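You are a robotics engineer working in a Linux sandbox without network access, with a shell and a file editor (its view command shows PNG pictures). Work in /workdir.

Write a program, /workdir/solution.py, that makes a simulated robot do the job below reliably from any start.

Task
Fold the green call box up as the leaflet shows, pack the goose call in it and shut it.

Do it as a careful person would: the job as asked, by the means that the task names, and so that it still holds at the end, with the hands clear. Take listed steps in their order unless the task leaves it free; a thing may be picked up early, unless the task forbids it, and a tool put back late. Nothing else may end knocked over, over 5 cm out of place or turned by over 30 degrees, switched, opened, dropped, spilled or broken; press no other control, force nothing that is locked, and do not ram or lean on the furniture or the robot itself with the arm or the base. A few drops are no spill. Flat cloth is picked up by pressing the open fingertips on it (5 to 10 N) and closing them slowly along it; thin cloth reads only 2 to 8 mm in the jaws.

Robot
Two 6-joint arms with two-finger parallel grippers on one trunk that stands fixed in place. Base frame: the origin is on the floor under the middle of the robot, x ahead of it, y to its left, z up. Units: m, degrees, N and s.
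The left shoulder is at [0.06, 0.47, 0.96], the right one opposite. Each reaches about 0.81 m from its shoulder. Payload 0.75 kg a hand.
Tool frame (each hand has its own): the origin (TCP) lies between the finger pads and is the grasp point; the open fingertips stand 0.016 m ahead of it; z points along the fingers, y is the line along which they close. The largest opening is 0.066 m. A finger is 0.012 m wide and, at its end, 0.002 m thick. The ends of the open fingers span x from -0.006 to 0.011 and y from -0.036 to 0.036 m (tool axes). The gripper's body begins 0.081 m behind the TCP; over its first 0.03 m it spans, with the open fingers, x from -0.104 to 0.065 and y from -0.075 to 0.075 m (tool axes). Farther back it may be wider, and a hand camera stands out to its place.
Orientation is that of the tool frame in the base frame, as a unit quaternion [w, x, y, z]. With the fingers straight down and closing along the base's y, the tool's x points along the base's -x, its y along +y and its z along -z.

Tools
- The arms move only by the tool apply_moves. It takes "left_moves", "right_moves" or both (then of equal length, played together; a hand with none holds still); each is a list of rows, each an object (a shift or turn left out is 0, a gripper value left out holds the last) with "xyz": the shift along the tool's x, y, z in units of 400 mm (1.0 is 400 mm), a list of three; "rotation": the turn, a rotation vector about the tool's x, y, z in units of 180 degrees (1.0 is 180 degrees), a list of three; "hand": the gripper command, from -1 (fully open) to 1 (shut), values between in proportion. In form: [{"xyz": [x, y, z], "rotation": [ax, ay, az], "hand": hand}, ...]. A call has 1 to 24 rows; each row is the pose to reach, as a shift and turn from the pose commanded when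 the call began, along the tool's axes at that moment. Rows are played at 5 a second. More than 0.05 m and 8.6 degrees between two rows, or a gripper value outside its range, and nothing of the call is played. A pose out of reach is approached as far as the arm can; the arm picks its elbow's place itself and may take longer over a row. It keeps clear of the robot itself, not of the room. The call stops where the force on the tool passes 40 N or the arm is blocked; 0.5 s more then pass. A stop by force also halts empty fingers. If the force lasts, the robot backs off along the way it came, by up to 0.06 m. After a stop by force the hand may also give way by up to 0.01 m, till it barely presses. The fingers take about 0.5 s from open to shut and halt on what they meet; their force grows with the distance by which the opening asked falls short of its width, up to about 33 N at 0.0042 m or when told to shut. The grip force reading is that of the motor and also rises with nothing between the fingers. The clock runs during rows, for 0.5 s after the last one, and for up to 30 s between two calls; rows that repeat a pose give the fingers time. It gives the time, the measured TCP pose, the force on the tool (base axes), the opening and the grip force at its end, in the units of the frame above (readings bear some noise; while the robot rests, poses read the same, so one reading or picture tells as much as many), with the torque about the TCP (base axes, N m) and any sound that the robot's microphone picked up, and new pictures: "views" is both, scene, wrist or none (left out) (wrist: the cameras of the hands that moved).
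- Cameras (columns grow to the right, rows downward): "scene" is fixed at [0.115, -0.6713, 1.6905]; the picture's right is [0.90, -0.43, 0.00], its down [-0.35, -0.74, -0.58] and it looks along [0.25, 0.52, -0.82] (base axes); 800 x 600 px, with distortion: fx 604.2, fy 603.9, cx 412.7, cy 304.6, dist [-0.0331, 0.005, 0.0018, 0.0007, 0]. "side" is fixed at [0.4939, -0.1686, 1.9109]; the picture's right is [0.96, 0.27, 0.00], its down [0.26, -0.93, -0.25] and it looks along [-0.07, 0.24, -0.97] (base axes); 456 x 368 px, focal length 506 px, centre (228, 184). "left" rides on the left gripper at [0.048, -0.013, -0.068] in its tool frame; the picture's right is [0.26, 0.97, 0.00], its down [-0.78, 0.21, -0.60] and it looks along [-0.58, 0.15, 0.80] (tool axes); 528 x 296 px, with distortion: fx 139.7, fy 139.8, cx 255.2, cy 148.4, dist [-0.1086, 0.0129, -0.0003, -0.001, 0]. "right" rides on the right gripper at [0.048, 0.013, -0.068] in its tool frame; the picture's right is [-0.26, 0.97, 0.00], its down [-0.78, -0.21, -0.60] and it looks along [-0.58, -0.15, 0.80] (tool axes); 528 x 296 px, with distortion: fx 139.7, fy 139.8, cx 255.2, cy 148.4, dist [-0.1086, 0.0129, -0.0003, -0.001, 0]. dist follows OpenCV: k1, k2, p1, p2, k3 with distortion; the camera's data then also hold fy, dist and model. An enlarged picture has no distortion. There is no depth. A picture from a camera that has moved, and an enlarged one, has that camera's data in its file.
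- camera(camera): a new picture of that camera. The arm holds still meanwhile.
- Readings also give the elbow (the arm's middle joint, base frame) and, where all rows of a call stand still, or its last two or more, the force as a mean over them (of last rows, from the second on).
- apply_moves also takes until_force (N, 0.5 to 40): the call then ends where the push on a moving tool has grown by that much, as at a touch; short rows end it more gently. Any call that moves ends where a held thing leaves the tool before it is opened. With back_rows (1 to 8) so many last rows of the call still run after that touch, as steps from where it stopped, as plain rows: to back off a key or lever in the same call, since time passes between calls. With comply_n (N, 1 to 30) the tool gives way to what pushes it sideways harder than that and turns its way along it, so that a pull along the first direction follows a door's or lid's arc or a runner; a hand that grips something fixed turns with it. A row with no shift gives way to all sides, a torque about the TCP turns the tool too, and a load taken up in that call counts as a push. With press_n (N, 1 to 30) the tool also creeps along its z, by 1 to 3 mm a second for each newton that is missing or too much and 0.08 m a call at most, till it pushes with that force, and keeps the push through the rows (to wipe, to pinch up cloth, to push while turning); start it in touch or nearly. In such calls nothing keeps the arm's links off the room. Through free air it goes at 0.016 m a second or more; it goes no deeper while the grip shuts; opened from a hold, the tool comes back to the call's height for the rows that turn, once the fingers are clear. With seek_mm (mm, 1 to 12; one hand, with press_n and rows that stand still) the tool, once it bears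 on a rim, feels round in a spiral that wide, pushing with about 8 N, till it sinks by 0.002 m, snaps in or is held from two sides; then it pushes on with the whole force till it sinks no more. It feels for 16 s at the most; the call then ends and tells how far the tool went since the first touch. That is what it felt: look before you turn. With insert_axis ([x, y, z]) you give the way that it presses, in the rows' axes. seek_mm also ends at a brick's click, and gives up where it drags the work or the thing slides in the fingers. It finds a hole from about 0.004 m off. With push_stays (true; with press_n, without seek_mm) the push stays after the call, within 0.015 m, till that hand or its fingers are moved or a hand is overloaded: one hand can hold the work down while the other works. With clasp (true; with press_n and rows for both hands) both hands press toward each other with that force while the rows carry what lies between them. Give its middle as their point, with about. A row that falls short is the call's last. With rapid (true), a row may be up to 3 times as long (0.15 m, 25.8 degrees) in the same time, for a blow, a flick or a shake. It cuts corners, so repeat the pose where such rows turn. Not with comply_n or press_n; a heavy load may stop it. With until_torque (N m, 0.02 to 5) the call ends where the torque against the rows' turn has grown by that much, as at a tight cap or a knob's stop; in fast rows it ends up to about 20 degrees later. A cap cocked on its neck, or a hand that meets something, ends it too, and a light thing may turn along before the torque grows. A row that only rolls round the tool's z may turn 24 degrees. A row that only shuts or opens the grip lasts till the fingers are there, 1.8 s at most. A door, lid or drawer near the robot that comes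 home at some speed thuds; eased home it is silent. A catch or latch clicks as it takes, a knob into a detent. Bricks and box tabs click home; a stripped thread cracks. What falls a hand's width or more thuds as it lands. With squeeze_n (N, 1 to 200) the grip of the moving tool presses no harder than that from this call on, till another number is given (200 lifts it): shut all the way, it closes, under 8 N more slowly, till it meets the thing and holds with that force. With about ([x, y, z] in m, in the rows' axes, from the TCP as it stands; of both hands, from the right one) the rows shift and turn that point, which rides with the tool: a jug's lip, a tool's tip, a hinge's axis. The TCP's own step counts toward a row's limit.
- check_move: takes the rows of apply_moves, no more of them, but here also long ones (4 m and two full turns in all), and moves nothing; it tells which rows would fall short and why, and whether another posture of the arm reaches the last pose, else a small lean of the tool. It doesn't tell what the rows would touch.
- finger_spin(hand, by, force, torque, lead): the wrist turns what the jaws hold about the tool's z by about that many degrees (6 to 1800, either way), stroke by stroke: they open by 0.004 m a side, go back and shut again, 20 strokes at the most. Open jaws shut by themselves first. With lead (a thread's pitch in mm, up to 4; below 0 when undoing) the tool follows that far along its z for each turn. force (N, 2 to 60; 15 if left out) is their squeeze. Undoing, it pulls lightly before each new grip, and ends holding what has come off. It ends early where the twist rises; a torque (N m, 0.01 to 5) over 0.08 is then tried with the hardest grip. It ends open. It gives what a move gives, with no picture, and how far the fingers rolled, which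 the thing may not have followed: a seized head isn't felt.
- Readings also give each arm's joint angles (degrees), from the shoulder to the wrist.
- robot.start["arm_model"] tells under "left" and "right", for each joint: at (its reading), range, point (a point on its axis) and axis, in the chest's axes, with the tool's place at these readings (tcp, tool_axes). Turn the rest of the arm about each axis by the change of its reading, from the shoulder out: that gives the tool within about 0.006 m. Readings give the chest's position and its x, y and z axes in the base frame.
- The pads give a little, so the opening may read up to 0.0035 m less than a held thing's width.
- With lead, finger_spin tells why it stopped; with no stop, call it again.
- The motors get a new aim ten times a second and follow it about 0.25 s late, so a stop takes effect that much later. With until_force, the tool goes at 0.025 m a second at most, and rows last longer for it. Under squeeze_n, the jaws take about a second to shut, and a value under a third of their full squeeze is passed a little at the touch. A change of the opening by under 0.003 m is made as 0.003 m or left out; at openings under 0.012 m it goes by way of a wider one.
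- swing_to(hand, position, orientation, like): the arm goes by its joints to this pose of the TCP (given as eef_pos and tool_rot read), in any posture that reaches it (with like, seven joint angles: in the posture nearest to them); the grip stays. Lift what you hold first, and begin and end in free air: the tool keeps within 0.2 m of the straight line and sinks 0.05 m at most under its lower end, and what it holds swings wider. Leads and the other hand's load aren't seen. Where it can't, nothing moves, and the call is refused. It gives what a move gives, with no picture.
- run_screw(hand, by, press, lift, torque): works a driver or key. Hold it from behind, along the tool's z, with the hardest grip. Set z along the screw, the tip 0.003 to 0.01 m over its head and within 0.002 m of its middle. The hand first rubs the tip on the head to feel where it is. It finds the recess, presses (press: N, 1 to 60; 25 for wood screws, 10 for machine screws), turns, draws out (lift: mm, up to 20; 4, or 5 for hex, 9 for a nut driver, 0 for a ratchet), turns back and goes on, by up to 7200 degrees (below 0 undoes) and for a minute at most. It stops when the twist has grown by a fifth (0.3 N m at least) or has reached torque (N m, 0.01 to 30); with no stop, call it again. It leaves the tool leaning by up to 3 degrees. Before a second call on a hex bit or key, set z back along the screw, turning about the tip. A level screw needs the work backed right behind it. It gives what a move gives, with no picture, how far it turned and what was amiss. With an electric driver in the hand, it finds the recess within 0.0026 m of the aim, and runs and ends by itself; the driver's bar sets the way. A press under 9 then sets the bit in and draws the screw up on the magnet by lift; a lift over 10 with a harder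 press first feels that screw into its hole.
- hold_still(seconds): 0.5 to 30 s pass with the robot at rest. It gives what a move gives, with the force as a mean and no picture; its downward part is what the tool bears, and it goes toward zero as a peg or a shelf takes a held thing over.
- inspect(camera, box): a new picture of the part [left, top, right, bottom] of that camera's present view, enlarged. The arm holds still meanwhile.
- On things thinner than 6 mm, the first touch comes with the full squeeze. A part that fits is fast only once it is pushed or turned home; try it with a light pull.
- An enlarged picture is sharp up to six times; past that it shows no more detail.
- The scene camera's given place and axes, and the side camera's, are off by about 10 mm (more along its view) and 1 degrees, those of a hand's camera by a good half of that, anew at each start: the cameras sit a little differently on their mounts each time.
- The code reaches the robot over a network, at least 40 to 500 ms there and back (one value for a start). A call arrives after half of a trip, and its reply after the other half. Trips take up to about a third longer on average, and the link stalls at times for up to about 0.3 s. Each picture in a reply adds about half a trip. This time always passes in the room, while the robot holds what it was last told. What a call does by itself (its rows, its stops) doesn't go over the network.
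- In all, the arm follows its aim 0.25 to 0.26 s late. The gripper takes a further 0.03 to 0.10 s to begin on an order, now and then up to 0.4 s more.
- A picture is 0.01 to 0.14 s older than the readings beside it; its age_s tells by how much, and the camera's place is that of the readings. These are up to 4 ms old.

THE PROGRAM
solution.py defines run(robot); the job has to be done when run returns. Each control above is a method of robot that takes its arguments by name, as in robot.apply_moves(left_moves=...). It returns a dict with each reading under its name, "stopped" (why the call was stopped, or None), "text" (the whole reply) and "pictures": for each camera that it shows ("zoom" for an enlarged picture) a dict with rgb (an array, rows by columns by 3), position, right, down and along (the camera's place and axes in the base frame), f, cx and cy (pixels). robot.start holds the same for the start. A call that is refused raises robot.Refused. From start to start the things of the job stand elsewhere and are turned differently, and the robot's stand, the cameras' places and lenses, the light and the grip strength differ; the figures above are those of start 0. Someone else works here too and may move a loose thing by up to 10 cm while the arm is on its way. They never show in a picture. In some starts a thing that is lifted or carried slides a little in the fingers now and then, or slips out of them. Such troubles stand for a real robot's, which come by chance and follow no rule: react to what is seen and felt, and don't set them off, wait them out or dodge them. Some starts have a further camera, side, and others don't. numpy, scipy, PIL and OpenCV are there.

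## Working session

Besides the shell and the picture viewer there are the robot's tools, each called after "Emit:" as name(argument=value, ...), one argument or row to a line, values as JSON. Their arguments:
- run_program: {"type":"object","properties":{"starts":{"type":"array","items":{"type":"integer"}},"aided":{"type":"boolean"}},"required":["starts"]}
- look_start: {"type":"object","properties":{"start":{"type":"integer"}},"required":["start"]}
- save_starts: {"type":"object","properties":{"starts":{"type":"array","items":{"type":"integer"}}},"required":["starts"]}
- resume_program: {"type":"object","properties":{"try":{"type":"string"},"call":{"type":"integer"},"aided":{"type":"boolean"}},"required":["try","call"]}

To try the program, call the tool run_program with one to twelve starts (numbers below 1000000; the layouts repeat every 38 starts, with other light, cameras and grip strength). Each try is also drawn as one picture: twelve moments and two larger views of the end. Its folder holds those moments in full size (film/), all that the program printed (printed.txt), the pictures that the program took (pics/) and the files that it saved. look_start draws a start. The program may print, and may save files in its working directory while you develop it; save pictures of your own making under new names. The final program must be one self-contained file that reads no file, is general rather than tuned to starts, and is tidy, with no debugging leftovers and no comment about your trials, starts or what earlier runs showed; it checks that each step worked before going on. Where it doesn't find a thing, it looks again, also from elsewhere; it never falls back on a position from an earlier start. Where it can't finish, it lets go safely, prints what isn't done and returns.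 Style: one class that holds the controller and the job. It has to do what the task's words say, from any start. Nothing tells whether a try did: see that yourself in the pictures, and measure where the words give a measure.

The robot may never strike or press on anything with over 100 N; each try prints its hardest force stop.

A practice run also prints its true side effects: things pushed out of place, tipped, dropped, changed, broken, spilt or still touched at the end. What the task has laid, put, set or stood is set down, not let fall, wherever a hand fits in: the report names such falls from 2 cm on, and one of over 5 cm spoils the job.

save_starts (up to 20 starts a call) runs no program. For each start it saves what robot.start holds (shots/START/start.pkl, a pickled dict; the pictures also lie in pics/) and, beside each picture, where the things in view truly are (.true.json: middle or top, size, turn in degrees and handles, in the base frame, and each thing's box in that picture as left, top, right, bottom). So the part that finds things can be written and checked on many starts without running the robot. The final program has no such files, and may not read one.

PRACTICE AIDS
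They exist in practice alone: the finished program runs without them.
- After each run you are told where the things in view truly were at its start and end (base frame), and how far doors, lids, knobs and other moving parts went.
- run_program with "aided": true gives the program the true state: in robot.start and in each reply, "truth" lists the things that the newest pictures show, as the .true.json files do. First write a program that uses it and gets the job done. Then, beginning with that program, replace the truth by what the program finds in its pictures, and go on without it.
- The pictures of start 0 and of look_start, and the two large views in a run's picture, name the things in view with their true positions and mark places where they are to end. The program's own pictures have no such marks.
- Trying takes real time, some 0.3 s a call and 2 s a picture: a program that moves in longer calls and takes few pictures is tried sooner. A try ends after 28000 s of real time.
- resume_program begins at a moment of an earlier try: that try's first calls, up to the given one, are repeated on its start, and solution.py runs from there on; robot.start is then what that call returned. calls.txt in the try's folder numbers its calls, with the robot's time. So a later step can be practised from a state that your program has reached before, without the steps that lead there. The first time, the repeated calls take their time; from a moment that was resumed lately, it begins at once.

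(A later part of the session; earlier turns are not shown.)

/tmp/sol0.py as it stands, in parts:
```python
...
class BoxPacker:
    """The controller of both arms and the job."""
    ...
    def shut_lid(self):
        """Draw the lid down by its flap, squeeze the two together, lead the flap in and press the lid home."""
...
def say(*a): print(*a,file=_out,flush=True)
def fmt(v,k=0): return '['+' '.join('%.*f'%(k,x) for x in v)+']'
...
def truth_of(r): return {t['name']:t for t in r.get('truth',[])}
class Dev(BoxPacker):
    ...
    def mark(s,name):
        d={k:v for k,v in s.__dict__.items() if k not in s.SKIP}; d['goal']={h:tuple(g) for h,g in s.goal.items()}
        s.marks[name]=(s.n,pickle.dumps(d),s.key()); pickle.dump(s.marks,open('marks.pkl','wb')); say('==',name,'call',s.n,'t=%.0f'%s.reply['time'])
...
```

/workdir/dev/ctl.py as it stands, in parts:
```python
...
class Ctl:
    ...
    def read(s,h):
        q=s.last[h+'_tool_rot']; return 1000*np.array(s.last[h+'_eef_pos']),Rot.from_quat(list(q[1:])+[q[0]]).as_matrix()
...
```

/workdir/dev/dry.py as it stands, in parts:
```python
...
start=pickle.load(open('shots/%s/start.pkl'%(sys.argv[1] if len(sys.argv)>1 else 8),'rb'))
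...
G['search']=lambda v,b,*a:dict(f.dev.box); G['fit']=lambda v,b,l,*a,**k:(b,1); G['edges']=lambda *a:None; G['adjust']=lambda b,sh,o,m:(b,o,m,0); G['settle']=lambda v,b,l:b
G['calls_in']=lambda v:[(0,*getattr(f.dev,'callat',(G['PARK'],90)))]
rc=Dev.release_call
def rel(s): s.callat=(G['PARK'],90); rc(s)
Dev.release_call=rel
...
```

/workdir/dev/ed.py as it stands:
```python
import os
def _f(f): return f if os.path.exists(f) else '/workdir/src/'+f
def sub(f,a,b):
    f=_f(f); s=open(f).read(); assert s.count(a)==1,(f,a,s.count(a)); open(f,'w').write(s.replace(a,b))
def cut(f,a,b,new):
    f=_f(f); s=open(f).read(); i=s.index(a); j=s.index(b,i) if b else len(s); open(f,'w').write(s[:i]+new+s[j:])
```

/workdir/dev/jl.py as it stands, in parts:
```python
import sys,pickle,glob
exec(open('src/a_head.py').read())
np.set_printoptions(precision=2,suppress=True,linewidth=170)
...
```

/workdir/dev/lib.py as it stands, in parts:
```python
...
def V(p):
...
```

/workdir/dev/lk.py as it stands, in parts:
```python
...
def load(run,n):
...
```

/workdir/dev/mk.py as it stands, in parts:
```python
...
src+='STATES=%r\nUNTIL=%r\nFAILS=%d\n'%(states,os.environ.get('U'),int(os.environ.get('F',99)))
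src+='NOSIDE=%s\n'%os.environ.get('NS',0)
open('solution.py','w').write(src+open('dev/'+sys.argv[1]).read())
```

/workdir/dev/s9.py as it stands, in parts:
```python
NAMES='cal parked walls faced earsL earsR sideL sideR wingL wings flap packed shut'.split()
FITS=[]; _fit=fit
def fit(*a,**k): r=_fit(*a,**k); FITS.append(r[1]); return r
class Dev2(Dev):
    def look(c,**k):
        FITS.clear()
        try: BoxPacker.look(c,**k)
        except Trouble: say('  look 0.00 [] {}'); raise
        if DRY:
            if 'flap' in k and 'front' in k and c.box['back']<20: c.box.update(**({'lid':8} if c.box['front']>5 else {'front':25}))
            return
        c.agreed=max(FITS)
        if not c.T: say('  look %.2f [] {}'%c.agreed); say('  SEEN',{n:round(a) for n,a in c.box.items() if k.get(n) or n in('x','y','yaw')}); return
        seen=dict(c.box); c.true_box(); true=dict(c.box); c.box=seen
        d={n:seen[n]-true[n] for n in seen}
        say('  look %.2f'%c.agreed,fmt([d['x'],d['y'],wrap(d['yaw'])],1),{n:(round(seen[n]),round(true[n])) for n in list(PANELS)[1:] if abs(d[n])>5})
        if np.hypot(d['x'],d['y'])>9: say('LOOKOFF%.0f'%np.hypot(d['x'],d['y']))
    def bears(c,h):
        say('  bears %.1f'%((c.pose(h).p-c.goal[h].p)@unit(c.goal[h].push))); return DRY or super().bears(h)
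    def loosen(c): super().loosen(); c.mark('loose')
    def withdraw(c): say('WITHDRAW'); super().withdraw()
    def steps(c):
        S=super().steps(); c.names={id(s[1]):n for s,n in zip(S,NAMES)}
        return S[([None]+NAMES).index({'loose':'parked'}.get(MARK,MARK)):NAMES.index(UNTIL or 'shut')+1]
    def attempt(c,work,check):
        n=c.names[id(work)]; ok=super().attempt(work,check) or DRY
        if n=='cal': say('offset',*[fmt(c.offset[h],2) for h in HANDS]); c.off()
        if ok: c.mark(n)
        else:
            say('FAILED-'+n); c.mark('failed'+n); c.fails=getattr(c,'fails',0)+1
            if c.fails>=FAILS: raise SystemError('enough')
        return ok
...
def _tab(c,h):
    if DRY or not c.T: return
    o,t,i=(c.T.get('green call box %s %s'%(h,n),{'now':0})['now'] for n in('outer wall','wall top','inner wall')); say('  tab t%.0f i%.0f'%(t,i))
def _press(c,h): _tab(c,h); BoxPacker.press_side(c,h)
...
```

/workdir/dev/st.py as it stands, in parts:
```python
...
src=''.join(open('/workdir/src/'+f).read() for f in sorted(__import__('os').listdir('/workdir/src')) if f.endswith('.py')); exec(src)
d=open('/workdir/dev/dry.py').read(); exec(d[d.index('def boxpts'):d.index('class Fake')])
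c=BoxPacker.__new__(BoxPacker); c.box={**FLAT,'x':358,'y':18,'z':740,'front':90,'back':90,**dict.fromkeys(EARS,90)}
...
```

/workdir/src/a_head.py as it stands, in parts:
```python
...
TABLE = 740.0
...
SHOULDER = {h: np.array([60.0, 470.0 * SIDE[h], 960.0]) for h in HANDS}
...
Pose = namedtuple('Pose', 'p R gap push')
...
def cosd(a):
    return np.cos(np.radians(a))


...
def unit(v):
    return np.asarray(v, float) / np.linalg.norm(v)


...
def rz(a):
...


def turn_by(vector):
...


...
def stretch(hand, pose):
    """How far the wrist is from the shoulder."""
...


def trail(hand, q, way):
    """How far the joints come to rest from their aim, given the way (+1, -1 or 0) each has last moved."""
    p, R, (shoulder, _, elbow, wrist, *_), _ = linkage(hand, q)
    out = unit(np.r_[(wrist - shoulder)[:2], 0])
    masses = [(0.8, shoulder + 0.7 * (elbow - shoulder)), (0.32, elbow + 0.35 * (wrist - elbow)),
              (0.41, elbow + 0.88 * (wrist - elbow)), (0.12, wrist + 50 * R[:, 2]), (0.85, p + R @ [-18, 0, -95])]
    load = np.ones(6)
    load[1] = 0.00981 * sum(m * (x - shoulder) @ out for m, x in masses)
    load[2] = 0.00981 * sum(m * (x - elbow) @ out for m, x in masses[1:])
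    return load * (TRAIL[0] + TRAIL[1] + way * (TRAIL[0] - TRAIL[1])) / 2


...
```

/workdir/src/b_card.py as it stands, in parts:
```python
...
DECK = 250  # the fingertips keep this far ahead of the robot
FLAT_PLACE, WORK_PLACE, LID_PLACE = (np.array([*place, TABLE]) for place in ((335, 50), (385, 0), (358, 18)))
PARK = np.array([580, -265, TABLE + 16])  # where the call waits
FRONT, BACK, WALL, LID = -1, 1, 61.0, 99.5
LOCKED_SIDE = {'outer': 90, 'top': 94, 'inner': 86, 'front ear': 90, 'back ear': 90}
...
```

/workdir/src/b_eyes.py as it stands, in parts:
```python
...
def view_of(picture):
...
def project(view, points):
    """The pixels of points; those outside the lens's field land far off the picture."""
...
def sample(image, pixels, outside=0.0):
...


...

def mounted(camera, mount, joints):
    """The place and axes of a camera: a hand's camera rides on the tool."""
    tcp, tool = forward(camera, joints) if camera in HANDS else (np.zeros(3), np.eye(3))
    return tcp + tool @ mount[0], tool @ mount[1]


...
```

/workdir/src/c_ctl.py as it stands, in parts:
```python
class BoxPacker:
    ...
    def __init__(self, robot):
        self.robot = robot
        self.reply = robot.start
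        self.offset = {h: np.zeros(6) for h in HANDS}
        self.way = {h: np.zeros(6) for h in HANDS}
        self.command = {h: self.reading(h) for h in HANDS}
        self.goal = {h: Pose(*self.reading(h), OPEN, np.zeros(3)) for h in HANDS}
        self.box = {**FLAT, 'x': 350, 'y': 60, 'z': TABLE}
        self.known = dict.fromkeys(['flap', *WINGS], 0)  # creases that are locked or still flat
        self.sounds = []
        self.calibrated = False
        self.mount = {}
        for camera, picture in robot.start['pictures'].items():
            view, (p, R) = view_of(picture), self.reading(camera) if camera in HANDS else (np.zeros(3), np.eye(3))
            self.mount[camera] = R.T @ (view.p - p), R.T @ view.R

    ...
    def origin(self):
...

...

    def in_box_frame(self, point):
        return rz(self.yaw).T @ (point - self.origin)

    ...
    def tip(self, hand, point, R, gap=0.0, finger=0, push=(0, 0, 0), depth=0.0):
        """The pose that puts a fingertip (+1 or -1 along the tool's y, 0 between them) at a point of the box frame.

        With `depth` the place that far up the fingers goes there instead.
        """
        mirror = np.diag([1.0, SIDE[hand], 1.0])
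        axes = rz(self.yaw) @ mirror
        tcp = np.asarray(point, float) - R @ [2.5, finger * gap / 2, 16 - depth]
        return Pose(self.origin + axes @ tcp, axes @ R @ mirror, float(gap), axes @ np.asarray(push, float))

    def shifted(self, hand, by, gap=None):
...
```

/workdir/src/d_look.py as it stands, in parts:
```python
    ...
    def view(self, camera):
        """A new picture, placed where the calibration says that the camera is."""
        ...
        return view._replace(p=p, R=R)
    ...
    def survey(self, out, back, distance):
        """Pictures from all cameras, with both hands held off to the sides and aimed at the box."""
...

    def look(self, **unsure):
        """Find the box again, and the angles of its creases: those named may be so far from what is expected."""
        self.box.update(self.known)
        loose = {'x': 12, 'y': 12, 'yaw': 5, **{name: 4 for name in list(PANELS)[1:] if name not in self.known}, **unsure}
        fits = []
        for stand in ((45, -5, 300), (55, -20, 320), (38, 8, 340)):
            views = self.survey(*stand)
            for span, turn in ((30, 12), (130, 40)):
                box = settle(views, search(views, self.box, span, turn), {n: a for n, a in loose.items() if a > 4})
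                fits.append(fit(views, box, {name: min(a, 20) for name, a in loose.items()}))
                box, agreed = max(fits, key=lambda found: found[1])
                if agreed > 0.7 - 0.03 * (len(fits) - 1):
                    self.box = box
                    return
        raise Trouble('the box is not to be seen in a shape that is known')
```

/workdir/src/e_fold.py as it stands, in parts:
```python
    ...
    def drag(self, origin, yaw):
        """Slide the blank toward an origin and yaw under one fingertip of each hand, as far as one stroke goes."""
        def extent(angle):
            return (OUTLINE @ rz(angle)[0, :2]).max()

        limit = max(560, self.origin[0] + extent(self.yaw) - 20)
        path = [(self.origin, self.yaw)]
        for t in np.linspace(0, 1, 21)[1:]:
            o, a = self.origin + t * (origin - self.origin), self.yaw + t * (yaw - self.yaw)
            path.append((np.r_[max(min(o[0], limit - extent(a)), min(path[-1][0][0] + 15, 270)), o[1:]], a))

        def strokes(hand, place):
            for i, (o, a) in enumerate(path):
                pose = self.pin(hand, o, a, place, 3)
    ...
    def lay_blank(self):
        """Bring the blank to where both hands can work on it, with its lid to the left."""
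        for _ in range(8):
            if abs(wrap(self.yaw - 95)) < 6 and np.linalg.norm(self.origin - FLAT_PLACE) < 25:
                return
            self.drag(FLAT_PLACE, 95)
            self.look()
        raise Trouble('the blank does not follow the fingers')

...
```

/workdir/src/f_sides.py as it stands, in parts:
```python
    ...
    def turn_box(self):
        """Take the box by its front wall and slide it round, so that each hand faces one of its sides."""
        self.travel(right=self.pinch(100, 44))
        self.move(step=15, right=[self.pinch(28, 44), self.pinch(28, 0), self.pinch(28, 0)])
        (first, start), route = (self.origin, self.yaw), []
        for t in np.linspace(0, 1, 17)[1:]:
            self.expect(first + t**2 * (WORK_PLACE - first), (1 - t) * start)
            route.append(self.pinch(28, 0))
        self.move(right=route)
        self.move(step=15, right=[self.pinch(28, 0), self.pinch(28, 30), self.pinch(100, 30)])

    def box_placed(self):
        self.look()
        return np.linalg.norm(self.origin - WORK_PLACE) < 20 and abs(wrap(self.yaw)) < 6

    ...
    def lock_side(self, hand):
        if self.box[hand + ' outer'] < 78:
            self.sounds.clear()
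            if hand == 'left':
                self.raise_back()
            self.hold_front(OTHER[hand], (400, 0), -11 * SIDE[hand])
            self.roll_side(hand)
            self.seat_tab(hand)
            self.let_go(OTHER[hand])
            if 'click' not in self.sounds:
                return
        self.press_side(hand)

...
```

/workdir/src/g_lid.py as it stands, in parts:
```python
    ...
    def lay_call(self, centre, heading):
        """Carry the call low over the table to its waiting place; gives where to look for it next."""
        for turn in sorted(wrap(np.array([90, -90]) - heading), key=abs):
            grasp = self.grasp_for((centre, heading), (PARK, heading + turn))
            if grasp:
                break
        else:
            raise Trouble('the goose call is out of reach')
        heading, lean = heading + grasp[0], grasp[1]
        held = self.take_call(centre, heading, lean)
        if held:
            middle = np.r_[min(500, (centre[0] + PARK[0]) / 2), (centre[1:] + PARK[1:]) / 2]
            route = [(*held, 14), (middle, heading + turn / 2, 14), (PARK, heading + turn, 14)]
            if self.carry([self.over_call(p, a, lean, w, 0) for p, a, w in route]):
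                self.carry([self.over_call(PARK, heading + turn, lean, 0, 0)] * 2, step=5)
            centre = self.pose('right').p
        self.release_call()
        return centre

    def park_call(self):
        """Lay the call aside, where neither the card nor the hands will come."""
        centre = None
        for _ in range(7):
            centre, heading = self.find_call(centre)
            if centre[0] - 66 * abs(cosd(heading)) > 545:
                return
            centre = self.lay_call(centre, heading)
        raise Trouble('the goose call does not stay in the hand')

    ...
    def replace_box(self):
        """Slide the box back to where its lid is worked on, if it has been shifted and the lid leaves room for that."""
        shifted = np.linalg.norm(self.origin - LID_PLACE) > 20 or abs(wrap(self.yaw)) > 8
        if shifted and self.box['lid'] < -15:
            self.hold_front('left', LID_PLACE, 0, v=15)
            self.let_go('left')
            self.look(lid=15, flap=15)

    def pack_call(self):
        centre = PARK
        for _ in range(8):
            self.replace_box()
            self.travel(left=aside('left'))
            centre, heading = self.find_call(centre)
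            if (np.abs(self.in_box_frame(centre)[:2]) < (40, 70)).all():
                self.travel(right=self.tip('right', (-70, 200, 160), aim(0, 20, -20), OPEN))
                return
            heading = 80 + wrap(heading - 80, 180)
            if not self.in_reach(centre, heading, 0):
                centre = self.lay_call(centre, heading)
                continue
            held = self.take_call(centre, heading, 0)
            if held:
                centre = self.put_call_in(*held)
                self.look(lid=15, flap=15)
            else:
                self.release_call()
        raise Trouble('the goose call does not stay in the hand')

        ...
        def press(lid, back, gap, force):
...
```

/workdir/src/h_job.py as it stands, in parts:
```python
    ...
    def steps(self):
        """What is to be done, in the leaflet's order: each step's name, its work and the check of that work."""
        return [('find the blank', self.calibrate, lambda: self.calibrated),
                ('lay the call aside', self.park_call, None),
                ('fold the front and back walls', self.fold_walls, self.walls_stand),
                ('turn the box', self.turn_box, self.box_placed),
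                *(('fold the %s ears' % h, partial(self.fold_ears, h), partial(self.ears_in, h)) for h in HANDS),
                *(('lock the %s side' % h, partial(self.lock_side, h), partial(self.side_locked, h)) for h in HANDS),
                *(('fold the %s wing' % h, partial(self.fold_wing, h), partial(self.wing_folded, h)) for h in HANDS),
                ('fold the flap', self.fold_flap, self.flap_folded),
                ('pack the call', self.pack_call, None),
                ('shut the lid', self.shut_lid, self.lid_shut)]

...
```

View /tmp/t.png

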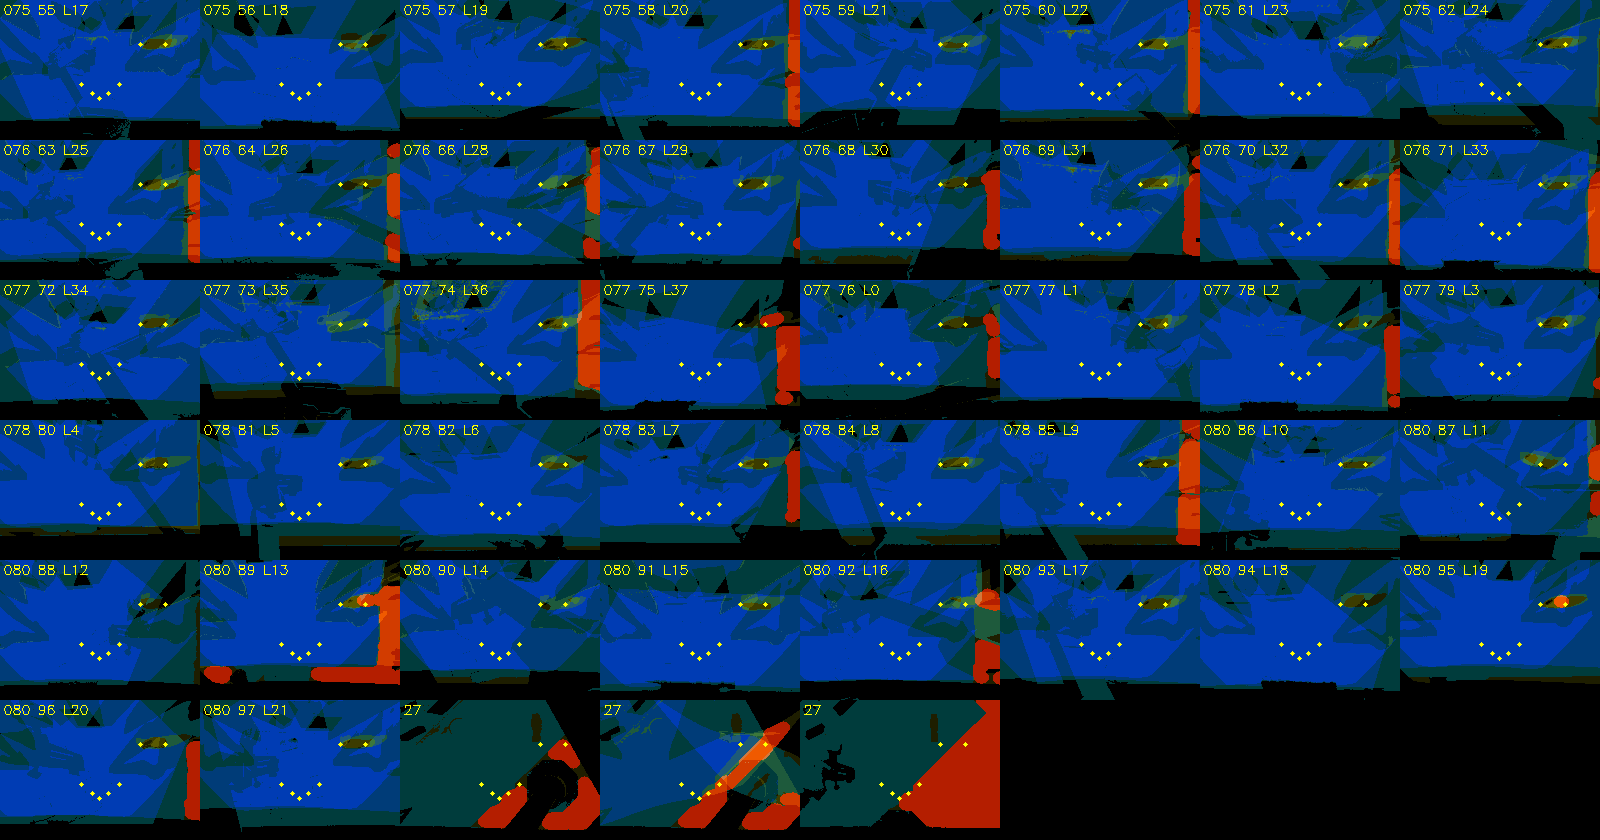

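```bash
cd /workdir && python3 - <<'E'
exec(open('dev/ed.py').read())
sub('src/b_eyes.py','''def mounted(camera, mount, joints):''','''def table_edge(views):
    """The inward normal and the offset of the line that best parts the brown floor from the table in front of the robot."""
    grid = np.stack(np.meshgrid(np.arange(200, 650, 5.0), np.arange(-350, 351, 5.0), TABLE), -1).reshape(-1, 3)
    pixels = [project(view, grid) for view in views]
    brown = sum((sample(view.light, at) > 0.25) * np.sign(sample(view.orange, at) + 0.12) for view, at in zip(views, pixels))

    def split(angle):
        depth = grid @ rz(angle)[:, 0]
        order = np.argsort(depth)
        gain = np.cumsum(brown[order])
        return gain.max(), angle, depth[order[gain.argmax()]]

    _, angle, offset = max(map(split, range(-60, 61, 3)))
    return rz(angle)[:, 0], offset


def mounted(camera, mount, joints):''')
cut('src/b_card.py','FLAT_PLACE, WORK_PLACE','FRONT, BACK, WALL','''# Where the box lies for each part of the work, and where the call waits, if the table reaches under these places.
PLACES = {'blank': (335, 50, TABLE), 'ears': (385, 0, TABLE), 'sides': (400, 0, TABLE), 'lid': (358, 18, TABLE)}
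CALL_PLACES = np.linspace((580, -265, TABLE + 16), (530, -152, TABLE + 16), 6)
FOOTING = np.array([(380, -95, TABLE), (380, 95, TABLE), (333, -40, TABLE), (333, 40, TABLE), (306, 18, TABLE)])
''')
sub('src/d_look.py','''    def look(self, **unsure):''','''    def choose_places(self):
        """Move the places of the work inward if the table's edge runs too near where the hands press."""
        inward, edge = table_edge(self.survey(45, -5, 300))
        shift = inward * np.clip(edge + 15 - (FOOTING @ inward).min(), 0, 60)
        self.place = {name: place + shift for name, place in PLACES.items()}
        self.place['call'] = next((place for place in CALL_PLACES if place @ inward > edge + 35), CALL_PLACES[-1])

    def look(self, **unsure):''')
sub('src/c_ctl.py','''        self.sounds = []
''','''        self.place = {}
        self.sounds = []
''')
sub('src/c_ctl.py','''        tcp = np.asarray(point, float) - R @ [2.5, finger * gap / 2, 16 - depth]
        return Pose(self.origin + axes @ tcp, axes @ R @ mirror, float(gap), axes @ np.asarray(push, float))''',
'''        tcp = np.asarray(point, float) - R @ [2.5, finger * gap / 2, 16 - depth]
        pose = Pose(self.origin + axes @ tcp, axes @ R @ mirror, float(gap), axes @ np.asarray(push, float))
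        return within_reach(hand, pose, self.origin + axes @ point)''')
sub('src/a_head.py','''def trail(hand, q, way):''','''def within_reach(hand, pose, pivot):
    """The pose, leant about a pivot toward the shoulder if the arm would be all but stretched."""
    angle = np.clip((stretch(hand, pose) - 588) / 3.3, 0, 15)
    turn = turn_by(angle * unit(np.cross(pose.R[:, 2], pivot - SHOULDER[hand])))
    return pose._replace(p=pivot + turn @ (pose.p - pivot), R=turn @ pose.R)


def trail(hand, q, way):''')
sub('src/e_fold.py','np.linalg.norm(self.origin - FLAT_PLACE) < 25',"self.off_place('blank') < 25")
sub('src/e_fold.py','self.drag(FLAT_PLACE, 95)',"self.drag(self.place['blank'], 95)")
sub('src/e_fold.py','limit = max(560, self.origin[0] + extent(self.yaw) - 20)','limit = max(origin[0] + 225, self.origin[0] + extent(self.yaw) - 20)  # the leaflet stands beyond')
sub('src/f_sides.py','t**2 * (WORK_PLACE - first)',"t**2 * (self.place['ears'] - first)")
sub('src/f_sides.py','np.linalg.norm(self.origin - WORK_PLACE) < 20',"self.off_place('ears') < 20")
sub('src/f_sides.py','(400, 0), -11',"self.place['sides'], -11")
s=open('src/g_lid.py').read()
s=s.replace('np.linalg.norm(self.origin - LID_PLACE)',"self.off_place('lid')").replace('LID_PLACE',"self.place['lid']").replace('centre = PARK',"centre = self.place['call']")
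s=s.replace('''gives where to look for it next."""
''','''gives where to look for it next."""
        place = self.place['call']
''').replace('PARK','place')
s=s.replace("if centre[0] - 66 * abs(cosd(heading)) > 545:","if centre[0] - 66 * abs(cosd(heading)) > 545 or np.linalg.norm(centre - self.place['call']) < 25:")
open('src/g_lid.py','w').write(s)
sub('src/c_ctl.py','''    def in_box_frame(self, point):''','''    def off_place(self, name):
        return np.linalg.norm(self.origin - self.place[name])

    def in_box_frame(self, point):''')
sub('src/h_job.py','''                ('lay the call aside\'''','''                ('find room on the table', self.choose_places, None),
                ('lay the call aside\'''')
sub('dev/s9.py',"'cal parked","'cal room parked")
sub('dev/s9.py',"        if ok: c.mark(n)","        if n=='room': say('  places',fmt(c.place['ears']-PLACES['ears']),fmt(c.place['call']),EDGE)\n        if ok: c.mark(n)")
sub('dev/s9.py',"class Dev2(Dev):","EDGE=[]; _te=table_edge\ndef table_edge(v): r=_te(v); EDGE[:]=[round(float(np.degrees(np.arctan2(r[0][1],r[0][0])))),round(float(r[1]))]; return r\nclass Dev2(Dev):")
s=open('dev/dry.py').read()
s=s.replace("G['PARK']","G['CALL_PLACES'][0]",1).replace("s.callat=(G['PARK'],90)","s.callat=(s.place['call'],90)").replace("G['calls_in']=","G['_te']=lambda v:(np.array([.732,.681,0]),248.6) if sys.argv[1]=='27' else (np.array([1.,0,0]),200)\nG['calls_in']=")
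open('dev/dry.py','w').write(s)
E
cat > /tmp/edge.py <<'E'
exec(open('/workdir/dev/lib.py').read())
def show(views,name):
    n,e=table_edge(views); print(name,round(np.degrees(np.arctan2(n[1],n[0]))),round(e),'footing %.0f call %.0f'%((FOOTING@n).min()-e,CALL_PLACES[0]@n-e),end=' | ')
for run in sorted(glob.glob('runs/07[5678]*')+glob.glob('runs/080*')):
    P=[p for p in pickle.load(open(run+'/pics.pkl','rb')) if p['after']==['parked']][:3]
    if P: show([V(p) for p in P],'L%d'%(int(run.split('start')[1])%38))
S=pickle.load(open('shots/27/start.pkl','rb'))
for cams in (('scene',),('scene','left','right'),('side',)): show([view_of(S['pictures'][c]) for c in cams],'27')
E
python3 /tmp/edge.py; NS=1 F=3 python3 dev/mk.py s9.py && python3 dev/dry.py 27 | grep -v body | cut -c1-150;  python3 dev/dry.py 11 | grep -v body | cut -c1-150
```

```text
L17 -3 181 footing 123 call 412 | L18 60 -203 footing 311 call 264 | L19 0 215 footing 91 call 365 | L20 60 -203 footing 311 call 264 | L21 60 -203 footing 311 call 264 | L22 0 215 footing 91 call 365 | L23 60 -203 footing 311 call 264 | L24 -3 217 footing 88 call 376 | L25 60 -203 footing 311 call 264 | L26 60 -203 footing 311 call 264 | L28 60 -203 footing 311 call 264 | L29 -3 181 footing 123 call 412 | L30 0 220 footing 86 call 360 | L31 0 220 footing 86 call 360 | L32 60 -203 footing 311 call 264 | L33 60 -203 footing 311 call 264 | L34 -3 181 footing 123 call 412 | L35 -9 209 footing 90 call 405 | L36 60 -203 footing 311 call 264 | L37 60 -203 footing 311 call 264 | L0 60 -203 footing 311 call 264 | L1 -3 181 footing 123 call 412 | L2 60 -203 footing 311 call 264 | L3 60 -203 footing 311 call 264 | L4 3 256 footing 51 call 310 | L5 0 220 footing 86 call 360 | L6 60 -203 footing 311 call 264 | L7 60 -203 footing 311 call 264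 | L8 0 220 footing 86 call 360 | L9 0 225 footing 81 call 355 | L10 60 -203 footing 311 call 264 | L11 -6 182 footing 121 call 423 | L12 60 -203 footing 311 call 264 | L13 12 205 footing 98 call 307 | L14 0 215 footing 91 call 365 | L15 60 -203 footing 311 call 264 | L16 60 -203 footing 311 call 264 | L17 -3 181 footing 123 call 412 | L18 60 -203 footing 311 call 264 | L19 3 208 footing 98 call 357 | L20 60 -203 footing 311 call 264 | L21 -3 181 footing 123 call 412 | 27 45 219 footing -18 call 4 | 27 45 219 footing -18 call 4 | 27 45 219 footing -18 call 4 | == cal call 22 t=47
== room call 23 t=49
== parked call 24 t=51
  #41 ['lift_lid:926'] {'right limit j1': 6}
  #42 ['lift_lid:927'] {'right limit j1': -2, 'right table': 0}
  #44 ['lift_lid:929'] {'right limit j1': 0}
== loose call 46 t=108
  #52 ['fold_front:961'] {'hands': 19}
  #53 ['fold_front:961'] {'hands': 20}
  #54 ['fold_front:964'] {'hands': 17}
  #61 ['fold_back:981'] {'hands': 22}
  #64 ['set_walls:994'] {'left table': 5}
== walls call 69 t=192
== faced call 74 t=207
== earsL call 95 t=268
  #109 ['fold_ear:1051'] {'hands': 19}
  #111 ['fold_ear:1053'] {'hands': 17}
== earsR call 115 t=329
  #129 ['lead:1111'] {'hands': 19}
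== sideL call 139 t=380
  #149 ['lead:1111'] {'hands': 20}
== sideR call 159 t=424
== wingL call 176 t=469
== wings call 193 t=514
== flap call 206 t=545
  #209 ['take_call:1239'] {'right limit j1': 4}
  #210 ['carry:1250'] {'right jump': -23}
  #219 ['carry:1250'] {'right limit j1': 6}
  #220 ['put_call_in:1298'] {'right limit j1': 6}
== packed call 225 t=590
  #227 ['shut_lid:1437'] {'right table': 0}
== shut call 249 t=654
The box is folded, packed and shut.
time 654 calls 249
== cal call 22 t=47
== room call 23 t=49
== parked call 24 t=51
  #42 ['lift_lid:927'] {'right limit j1': 6, 'right table': 1}
== loose call 46 t=108
  #54 ['fold_front:964'] {'right table': 2}
  #64 ['set_walls:994'] {'left table': 4}
== walls call 69 t=191
== faced call 74 t=206
  #75 ['press_base:1037'] {'right box': 9}
== earsL call 94 t=266
== earsR call 114 t=327
  #127 ['lead:1111'] {'left jump': -21}
== sideL call 138 t=378
  #147 ['lead:1111'] {'right jump': -21}
== sideR call 158 t=422
== wingL call 175 t=467
== wings call 192 t=511
== flap call 205 t=543
== packed call 224 t=588
  #226 ['shut_lid:1437'] {'right table': -4}
== shut call 248 t=652
The box is folded, packed and shut.
time 652 calls 248
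```

```bash
cd /workdir && python3 - <<'E'
import json,glob
L={}
for n in range(38):
    T={}
    for f in glob.glob('shots/%d/pics/*.true.json'%n):
        for t in json.load(open(f))['things']: T[t['name']]=t
    L[n]=[round(1000*x) for x in T['green call box']['centre'][:2]]
open('dev/s9.py','a').write('''
LAYOUTS=%r
def layout_of(robot):
    b=truth_of(robot.start).get('green call box')
    return min(LAYOUTS,key=lambda n:np.hypot(*(1000*np.array(b['centre'][:2])-LAYOUTS[n]))) if b else None
_on_flap=on_flap
def _shut(c):
    global on_flap
    if INJ.get(layout_of(c.robot))=='shut' and not getattr(c,'missed',0):
        c.missed=1; say('INJECT'); on_flap=lambda lid,flap,r:_on_flap(lid,min(flap,72),r)
    try: BoxPacker.shut_lid(c)
    finally: on_flap=_on_flap
Dev2.shut_lid=_shut
'''%L)
exec(open('dev/ed.py').read())
sub('dev/mk.py',"src+='NOSIDE","src+='INJ=%s\\n'%os.environ.get('INJ','{}')\nsrc+='NOSIDE")
E
INJ="dict.fromkeys((22,25,29,32),'shut')" NS=1 F=3 python3 dev/mk.py s9.py && python3 dev/dry.py 22 | tail -3
```

```text
== shut call 247 t=651
The box is folded, packed and shut.
time 651 calls 247
```

Emit:
run_program(
  starts=[98,99,100,101,102,103,104,105,106,107,108,109],
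  aided=true,
)

```text
start 98: the program ran to its end; ended at 891 s after 389 calls; force stops 0; side effects: none; picture: runs/085_start98/film.png
truly, at the start (base frame, m): green call box middle [0.331, 0.133, 0.741], turned -86.0 degrees; goose call middle [0.328, -0.204, 0.756], turned 64.0 degrees; green call box inside top [0.335, 0.133, 0.743], turned -86.0 degrees; green call box right inner wall middle [0.345, -0.063, 0.741], turned to -0.0 degrees (shut 90.0, open 0.0); green call box right wall top middle [0.343, -0.03, 0.741], turned to -0.0 degrees (shut 90.0, open 0.0); green call box right outer wall middle [0.34, 0.004, 0.741], turned to -0.0 degrees (shut 90.0, open 0.0); green call box left back ear middle [0.402, 0.256, 0.741], turned to 0.0 degrees (shut 90.0, open 0.0); green call box right front ear middle [0.259, 0.01, 0.741], turned to -0.0 degrees (shut 90.0, open 0.0); green call box right back ear middle [0.42, 0.022, 0.741], turned to 0.0 degrees (shut 90.0, open 0.0); green call box left wall top middle [0.319, 0.295, 0.741], turned to -0.0 degrees (shut 90.0, open 0.0); green call box left outer wall middle [0.321, 0.261, 0.741], turned to -0.0 degrees (shut 90.0, open 0.0); green call box left inner wall middle [0.316, 0.328, 0.741], turned to -0.0 degrees (shut 90.0, open 0.0); green call box left lid wing middle [0.485, 0.254, 0.741], turned to 0.0 degrees (shut 90.0, open 0.0); green call box back wall middle [0.413, 0.139, 0.741], turned to -0.0 degrees (shut 90.0, open 0.0); green call box left front ear middle [0.242, 0.244, 0.741], turned to -0.0 degrees (shut 90.0, open 0.0); green call box right lid wing middle [0.501, 0.036, 0.741], turned to 0.0 degrees (shut 90.0, open 0.0)
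truly, at the end (base frame, m): green call box middle [0.374, 0.008, 0.741], turned -99.0 degrees; goose call middle [0.379, 0.003, 0.759], turned 83.0 degrees; green call box inside top [0.378, 0.007, 0.743], turned -99.0 degrees; green call box left lid wing middle [0.384, 0.092, 0.814], turned to 95.9 degrees (shut 90.0, open 0.0); green call box left wall top middle [0.389, 0.102, 0.802], turned to 90.5 degrees (shut 90.0, open 0.0); green call box right lid wing middle [0.358, -0.076, 0.814], turned to 95.6 degrees (shut 90.0, open 0.0); green call box right wall top middle [0.36, -0.086, 0.802], turned to 94.7 degrees (shut 90.0, open 0.0); green call box left front ear middle [0.361, 0.106, 0.77], turned to 89.5 degrees (shut 90.0, open 0.0); green call box left outer wall middle [0.39, 0.105, 0.772], turned to 89.6 degrees (shut 90.0, open 0.0); green call box left inner wall middle [0.388, 0.098, 0.773], turned to 88.8 degrees (shut 90.0, open 0.0); green call box left back ear middle [0.417, 0.097, 0.77], turned to 89.5 degrees (shut 90.0, open 0.0); green call box right outer wall middle [0.359, -0.09, 0.772], turned to 89.6 degrees (shut 90.0, open 0.0); green call box tuck flap middle [0.319, 0.016, 0.855], turned to 50.5 degrees (shut 90.0, open 0.0); green call box right inner wall middle [0.36, -0.083, 0.772], turned to 84.6 degrees (shut 90.0, open 0.0); green call box right back ear middle [0.388, -0.09, 0.77], turned to 89.8 degrees (shut 90.0, open 0.0); green call box right front ear middle [0.332, -0.082, 0.77], turned to 89.9 degrees (shut 90.0, open 0.0)
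truly, parts that move: green call box right inner wall turns from 90 (shut) to 0 (open) degrees: -0 at the start, -0 to 107.3 on the way, 84.6 at the end; green call box right wall top turns from 90 (shut) to 0 (open) degrees: -0 at the start, -0.3 to 98.9 on the way, 94.7 at the end; green call box right outer wall turns from 90 (shut) to 0 (open) degrees: -0 at the start, -0 to 90.6 on the way, 89.6 at the end; green call box left back ear turns from 90 (shut) to 0 (open) degrees: 0 at the start, -25.8 to 163.4 on the way, 89.5 at the end; green call box right front ear turns from 90 (shut) to 0 (open) degrees: -0 at the start, -29.3 to 172 on the way, 89.9 at the end; green call box right back ear turns from 90 (shut) to 0 (open) degrees: 0 at the start, -25.8 to 161.7 on the way, 89.8 at the end; green call box left wall top turns from 90 (shut) to 0 (open) degrees: -0 at the start, -0.1 to 94.1 on the way, 90.5 at the end; green call box left outer wall turns from 90 (shut) to 0 (open) degrees: -0 at the start, -0 to 90.8 on the way, 89.6 at the end

start 99: the program ran to its end; ended at 785 s after 340 calls; force stops 0; side effects: none; picture: runs/085_start99/film.png
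truly, at the start (base frame, m): green call box middle [0.291, -0.022, 0.741], turned -93.0 degrees; goose call middle [0.361, -0.369, 0.756], turned 69.0 degrees; green call box inside top [0.295, -0.023, 0.743], turned -93.0 degrees; green call box back wall middle [0.373, -0.027, 0.741], turned to -0.0 degrees (shut 90.0, open 0.0); green call box left back ear middle [0.378, 0.09, 0.741], turned to 0.0 degrees (shut 90.0, open 0.0); green call box left outer wall middle [0.298, 0.106, 0.741], turned to -0.0 degrees (shut 90.0, open 0.0); green call box lid middle [0.453, -0.031, 0.741], turned to -0.0 degrees (shut 90.0, open 0.0); green call box left lid wing middle [0.459, 0.078, 0.741], turned to 0.0 degrees (shut 90.0, open 0.0); green call box left wall top middle [0.3, 0.14, 0.741], turned to -0.0 degrees (shut 90.0, open 0.0); green call box front wall middle [0.21, -0.018, 0.741], turned to 0.0 degrees (shut 90.0, open 0.0); green call box left front ear middle [0.217, 0.099, 0.741], turned to -0.0 degrees (shut 90.0, open 0.0); green call box right back ear middle [0.365, -0.144, 0.741], turned to 0.0 degrees (shut 90.0, open 0.0); green call box left inner wall middle [0.302, 0.173, 0.741], turned to -0.0 degrees (shut 90.0, open 0.0); green call box right outer wall middle [0.284, -0.151, 0.741], turned to -0.0 degrees (shut 90.0, open 0.0); green call box right lid wing middle [0.447, -0.141, 0.741], turned to 0.0 degrees (shut 90.0, open 0.0); green call box tuck flap middle [0.53, -0.036, 0.741], turned to -0.0 degrees (shut 90.0, open 0.0)
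truly, at the end (base frame, m): green call box middle [0.352, 0.018, 0.741], turned -89.0 degrees; goose call middle [0.357, 0.006, 0.759], turned 90.0 degrees; green call box inside top [0.356, 0.018, 0.743], turned -89.0 degrees; green call box right wall top middle [0.353, -0.077, 0.802], turned to 93.1 degrees (shut 90.0, open 0.0); green call box left wall top middle [0.352, 0.113, 0.802], turned to 91.8 degrees (shut 90.0, open 0.0); green call box right outer wall middle [0.353, -0.081, 0.772], turned to 89.6 degrees (shut 90.0, open 0.0); green call box left outer wall middle [0.352, 0.116, 0.772], turned to 89.6 degrees (shut 90.0, open 0.0); green call box right front ear middle [0.324, -0.077, 0.771], turned to 90.0 degrees (shut 90.0, open 0.0); green call box left front ear middle [0.322, 0.113, 0.771], turned to 89.5 degrees (shut 90.0, open 0.0); green call box right inner wall middle [0.353, -0.074, 0.772], turned to 86.2 degrees (shut 90.0, open 0.0); green call box right lid wing middle [0.355, -0.067, 0.778], turned to 95.6 degrees (shut 90.0, open 0.0); green call box left inner wall middle [0.352, 0.109, 0.773], turned to 87.5 degrees (shut 90.0, open 0.0); green call box left lid wing middle [0.353, 0.103, 0.778], turned to 95.6 degrees (shut 90.0, open 0.0); green call box right back ear middle [0.382, -0.077, 0.77], turned to 90.0 degrees (shut 90.0, open 0.0); green call box left back ear middle [0.38, 0.113, 0.77], turned to 89.5 degrees (shut 90.0, open 0.0); green call box lid middle [0.353, 0.018, 0.8], turned to 91.5 degrees (shut 90.0, open 0.0)
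truly, parts that move: green call box back wall turns from 90 (shut) to 0 (open) degrees: -0 at the start, -0.2 to 150.8 on the way, 91.2 at the end; green call box left back ear turns from 90 (shut) to 0 (open) degrees: 0 at the start, -39.3 to 163.3 on the way, 89.5 at the end; green call box left outer wall turns from 90 (shut) to 0 (open) degrees: -0 at the start, -0 to 90.8 on the way, 89.6 at the end; green call box lid turns from 90 (shut) to 0 (open) degrees: -0 at the start, -91.4 to 91.5 on the way, 91.5 at the end; green call box left lid wing turns from 90 (shut) to 0 (open) degrees: 0 at the start, 0 to 162 on the way, 95.6 at the end; green call box left wall top turns from 90 (shut) to 0 (open) degrees: -0 at the start, -0.1 to 97.8 on the way, 91.8 at the end; green call box front wall turns from 90 (shut) to 0 (open) degrees: 0 at the start, 0 to 148.3 on the way, 89.2 at the end; green call box left front ear turns from 90 (shut) to 0 (open) degrees: -0 at the start, -27.8 to 172 on the way, 89.5 at the end
The box is folded, packed and shut.

start 100: the program ran to its end; ended at 688 s after 322 calls; force stops 0; side effects: none; picture: runs/085_start100/film.png
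truly, at the start (base frame, m): green call box middle [0.34, 0.093, 0.741], turned -89.0 degrees; goose call middle [0.525, -0.116, 0.756], turned 21.0 degrees; green call box inside top [0.344, 0.093, 0.743], turned -89.0 degrees; green call box left outer wall middle [0.337, 0.222, 0.741], turned to -0.0 degrees (shut 90.0, open 0.0); green call box left back ear middle [0.418, 0.212, 0.741], turned to 0.0 degrees (shut 90.0, open 0.0); green call box left wall top middle [0.336, 0.256, 0.741], turned to -0.0 degrees (shut 90.0, open 0.0); green call box left inner wall middle [0.336, 0.289, 0.741], turned to -0.0 degrees (shut 90.0, open 0.0); green call box left front ear middle [0.257, 0.209, 0.741], turned to -0.0 degrees (shut 90.0, open 0.0); green call box back wall middle [0.422, 0.095, 0.741], turned to -0.0 degrees (shut 90.0, open 0.0); green call box right inner wall middle [0.345, -0.103, 0.741], turned to -0.0 degrees (shut 90.0, open 0.0); green call box right wall top middle [0.344, -0.07, 0.741], turned to -0.0 degrees (shut 90.0, open 0.0); green call box left lid wing middle [0.5, 0.206, 0.741], turned to 0.0 degrees (shut 90.0, open 0.0); green call box right outer wall middle [0.343, -0.036, 0.741], turned to -0.0 degrees (shut 90.0, open 0.0); green call box front wall middle [0.258, 0.091, 0.741], turned to 0.0 degrees (shut 90.0, open 0.0); green call box right front ear middle [0.262, -0.026, 0.741], turned to -0.0 degrees (shut 90.0, open 0.0); green call box lid middle [0.503, 0.097, 0.741], turned to -0.0 degrees (shut 90.0, open 0.0)
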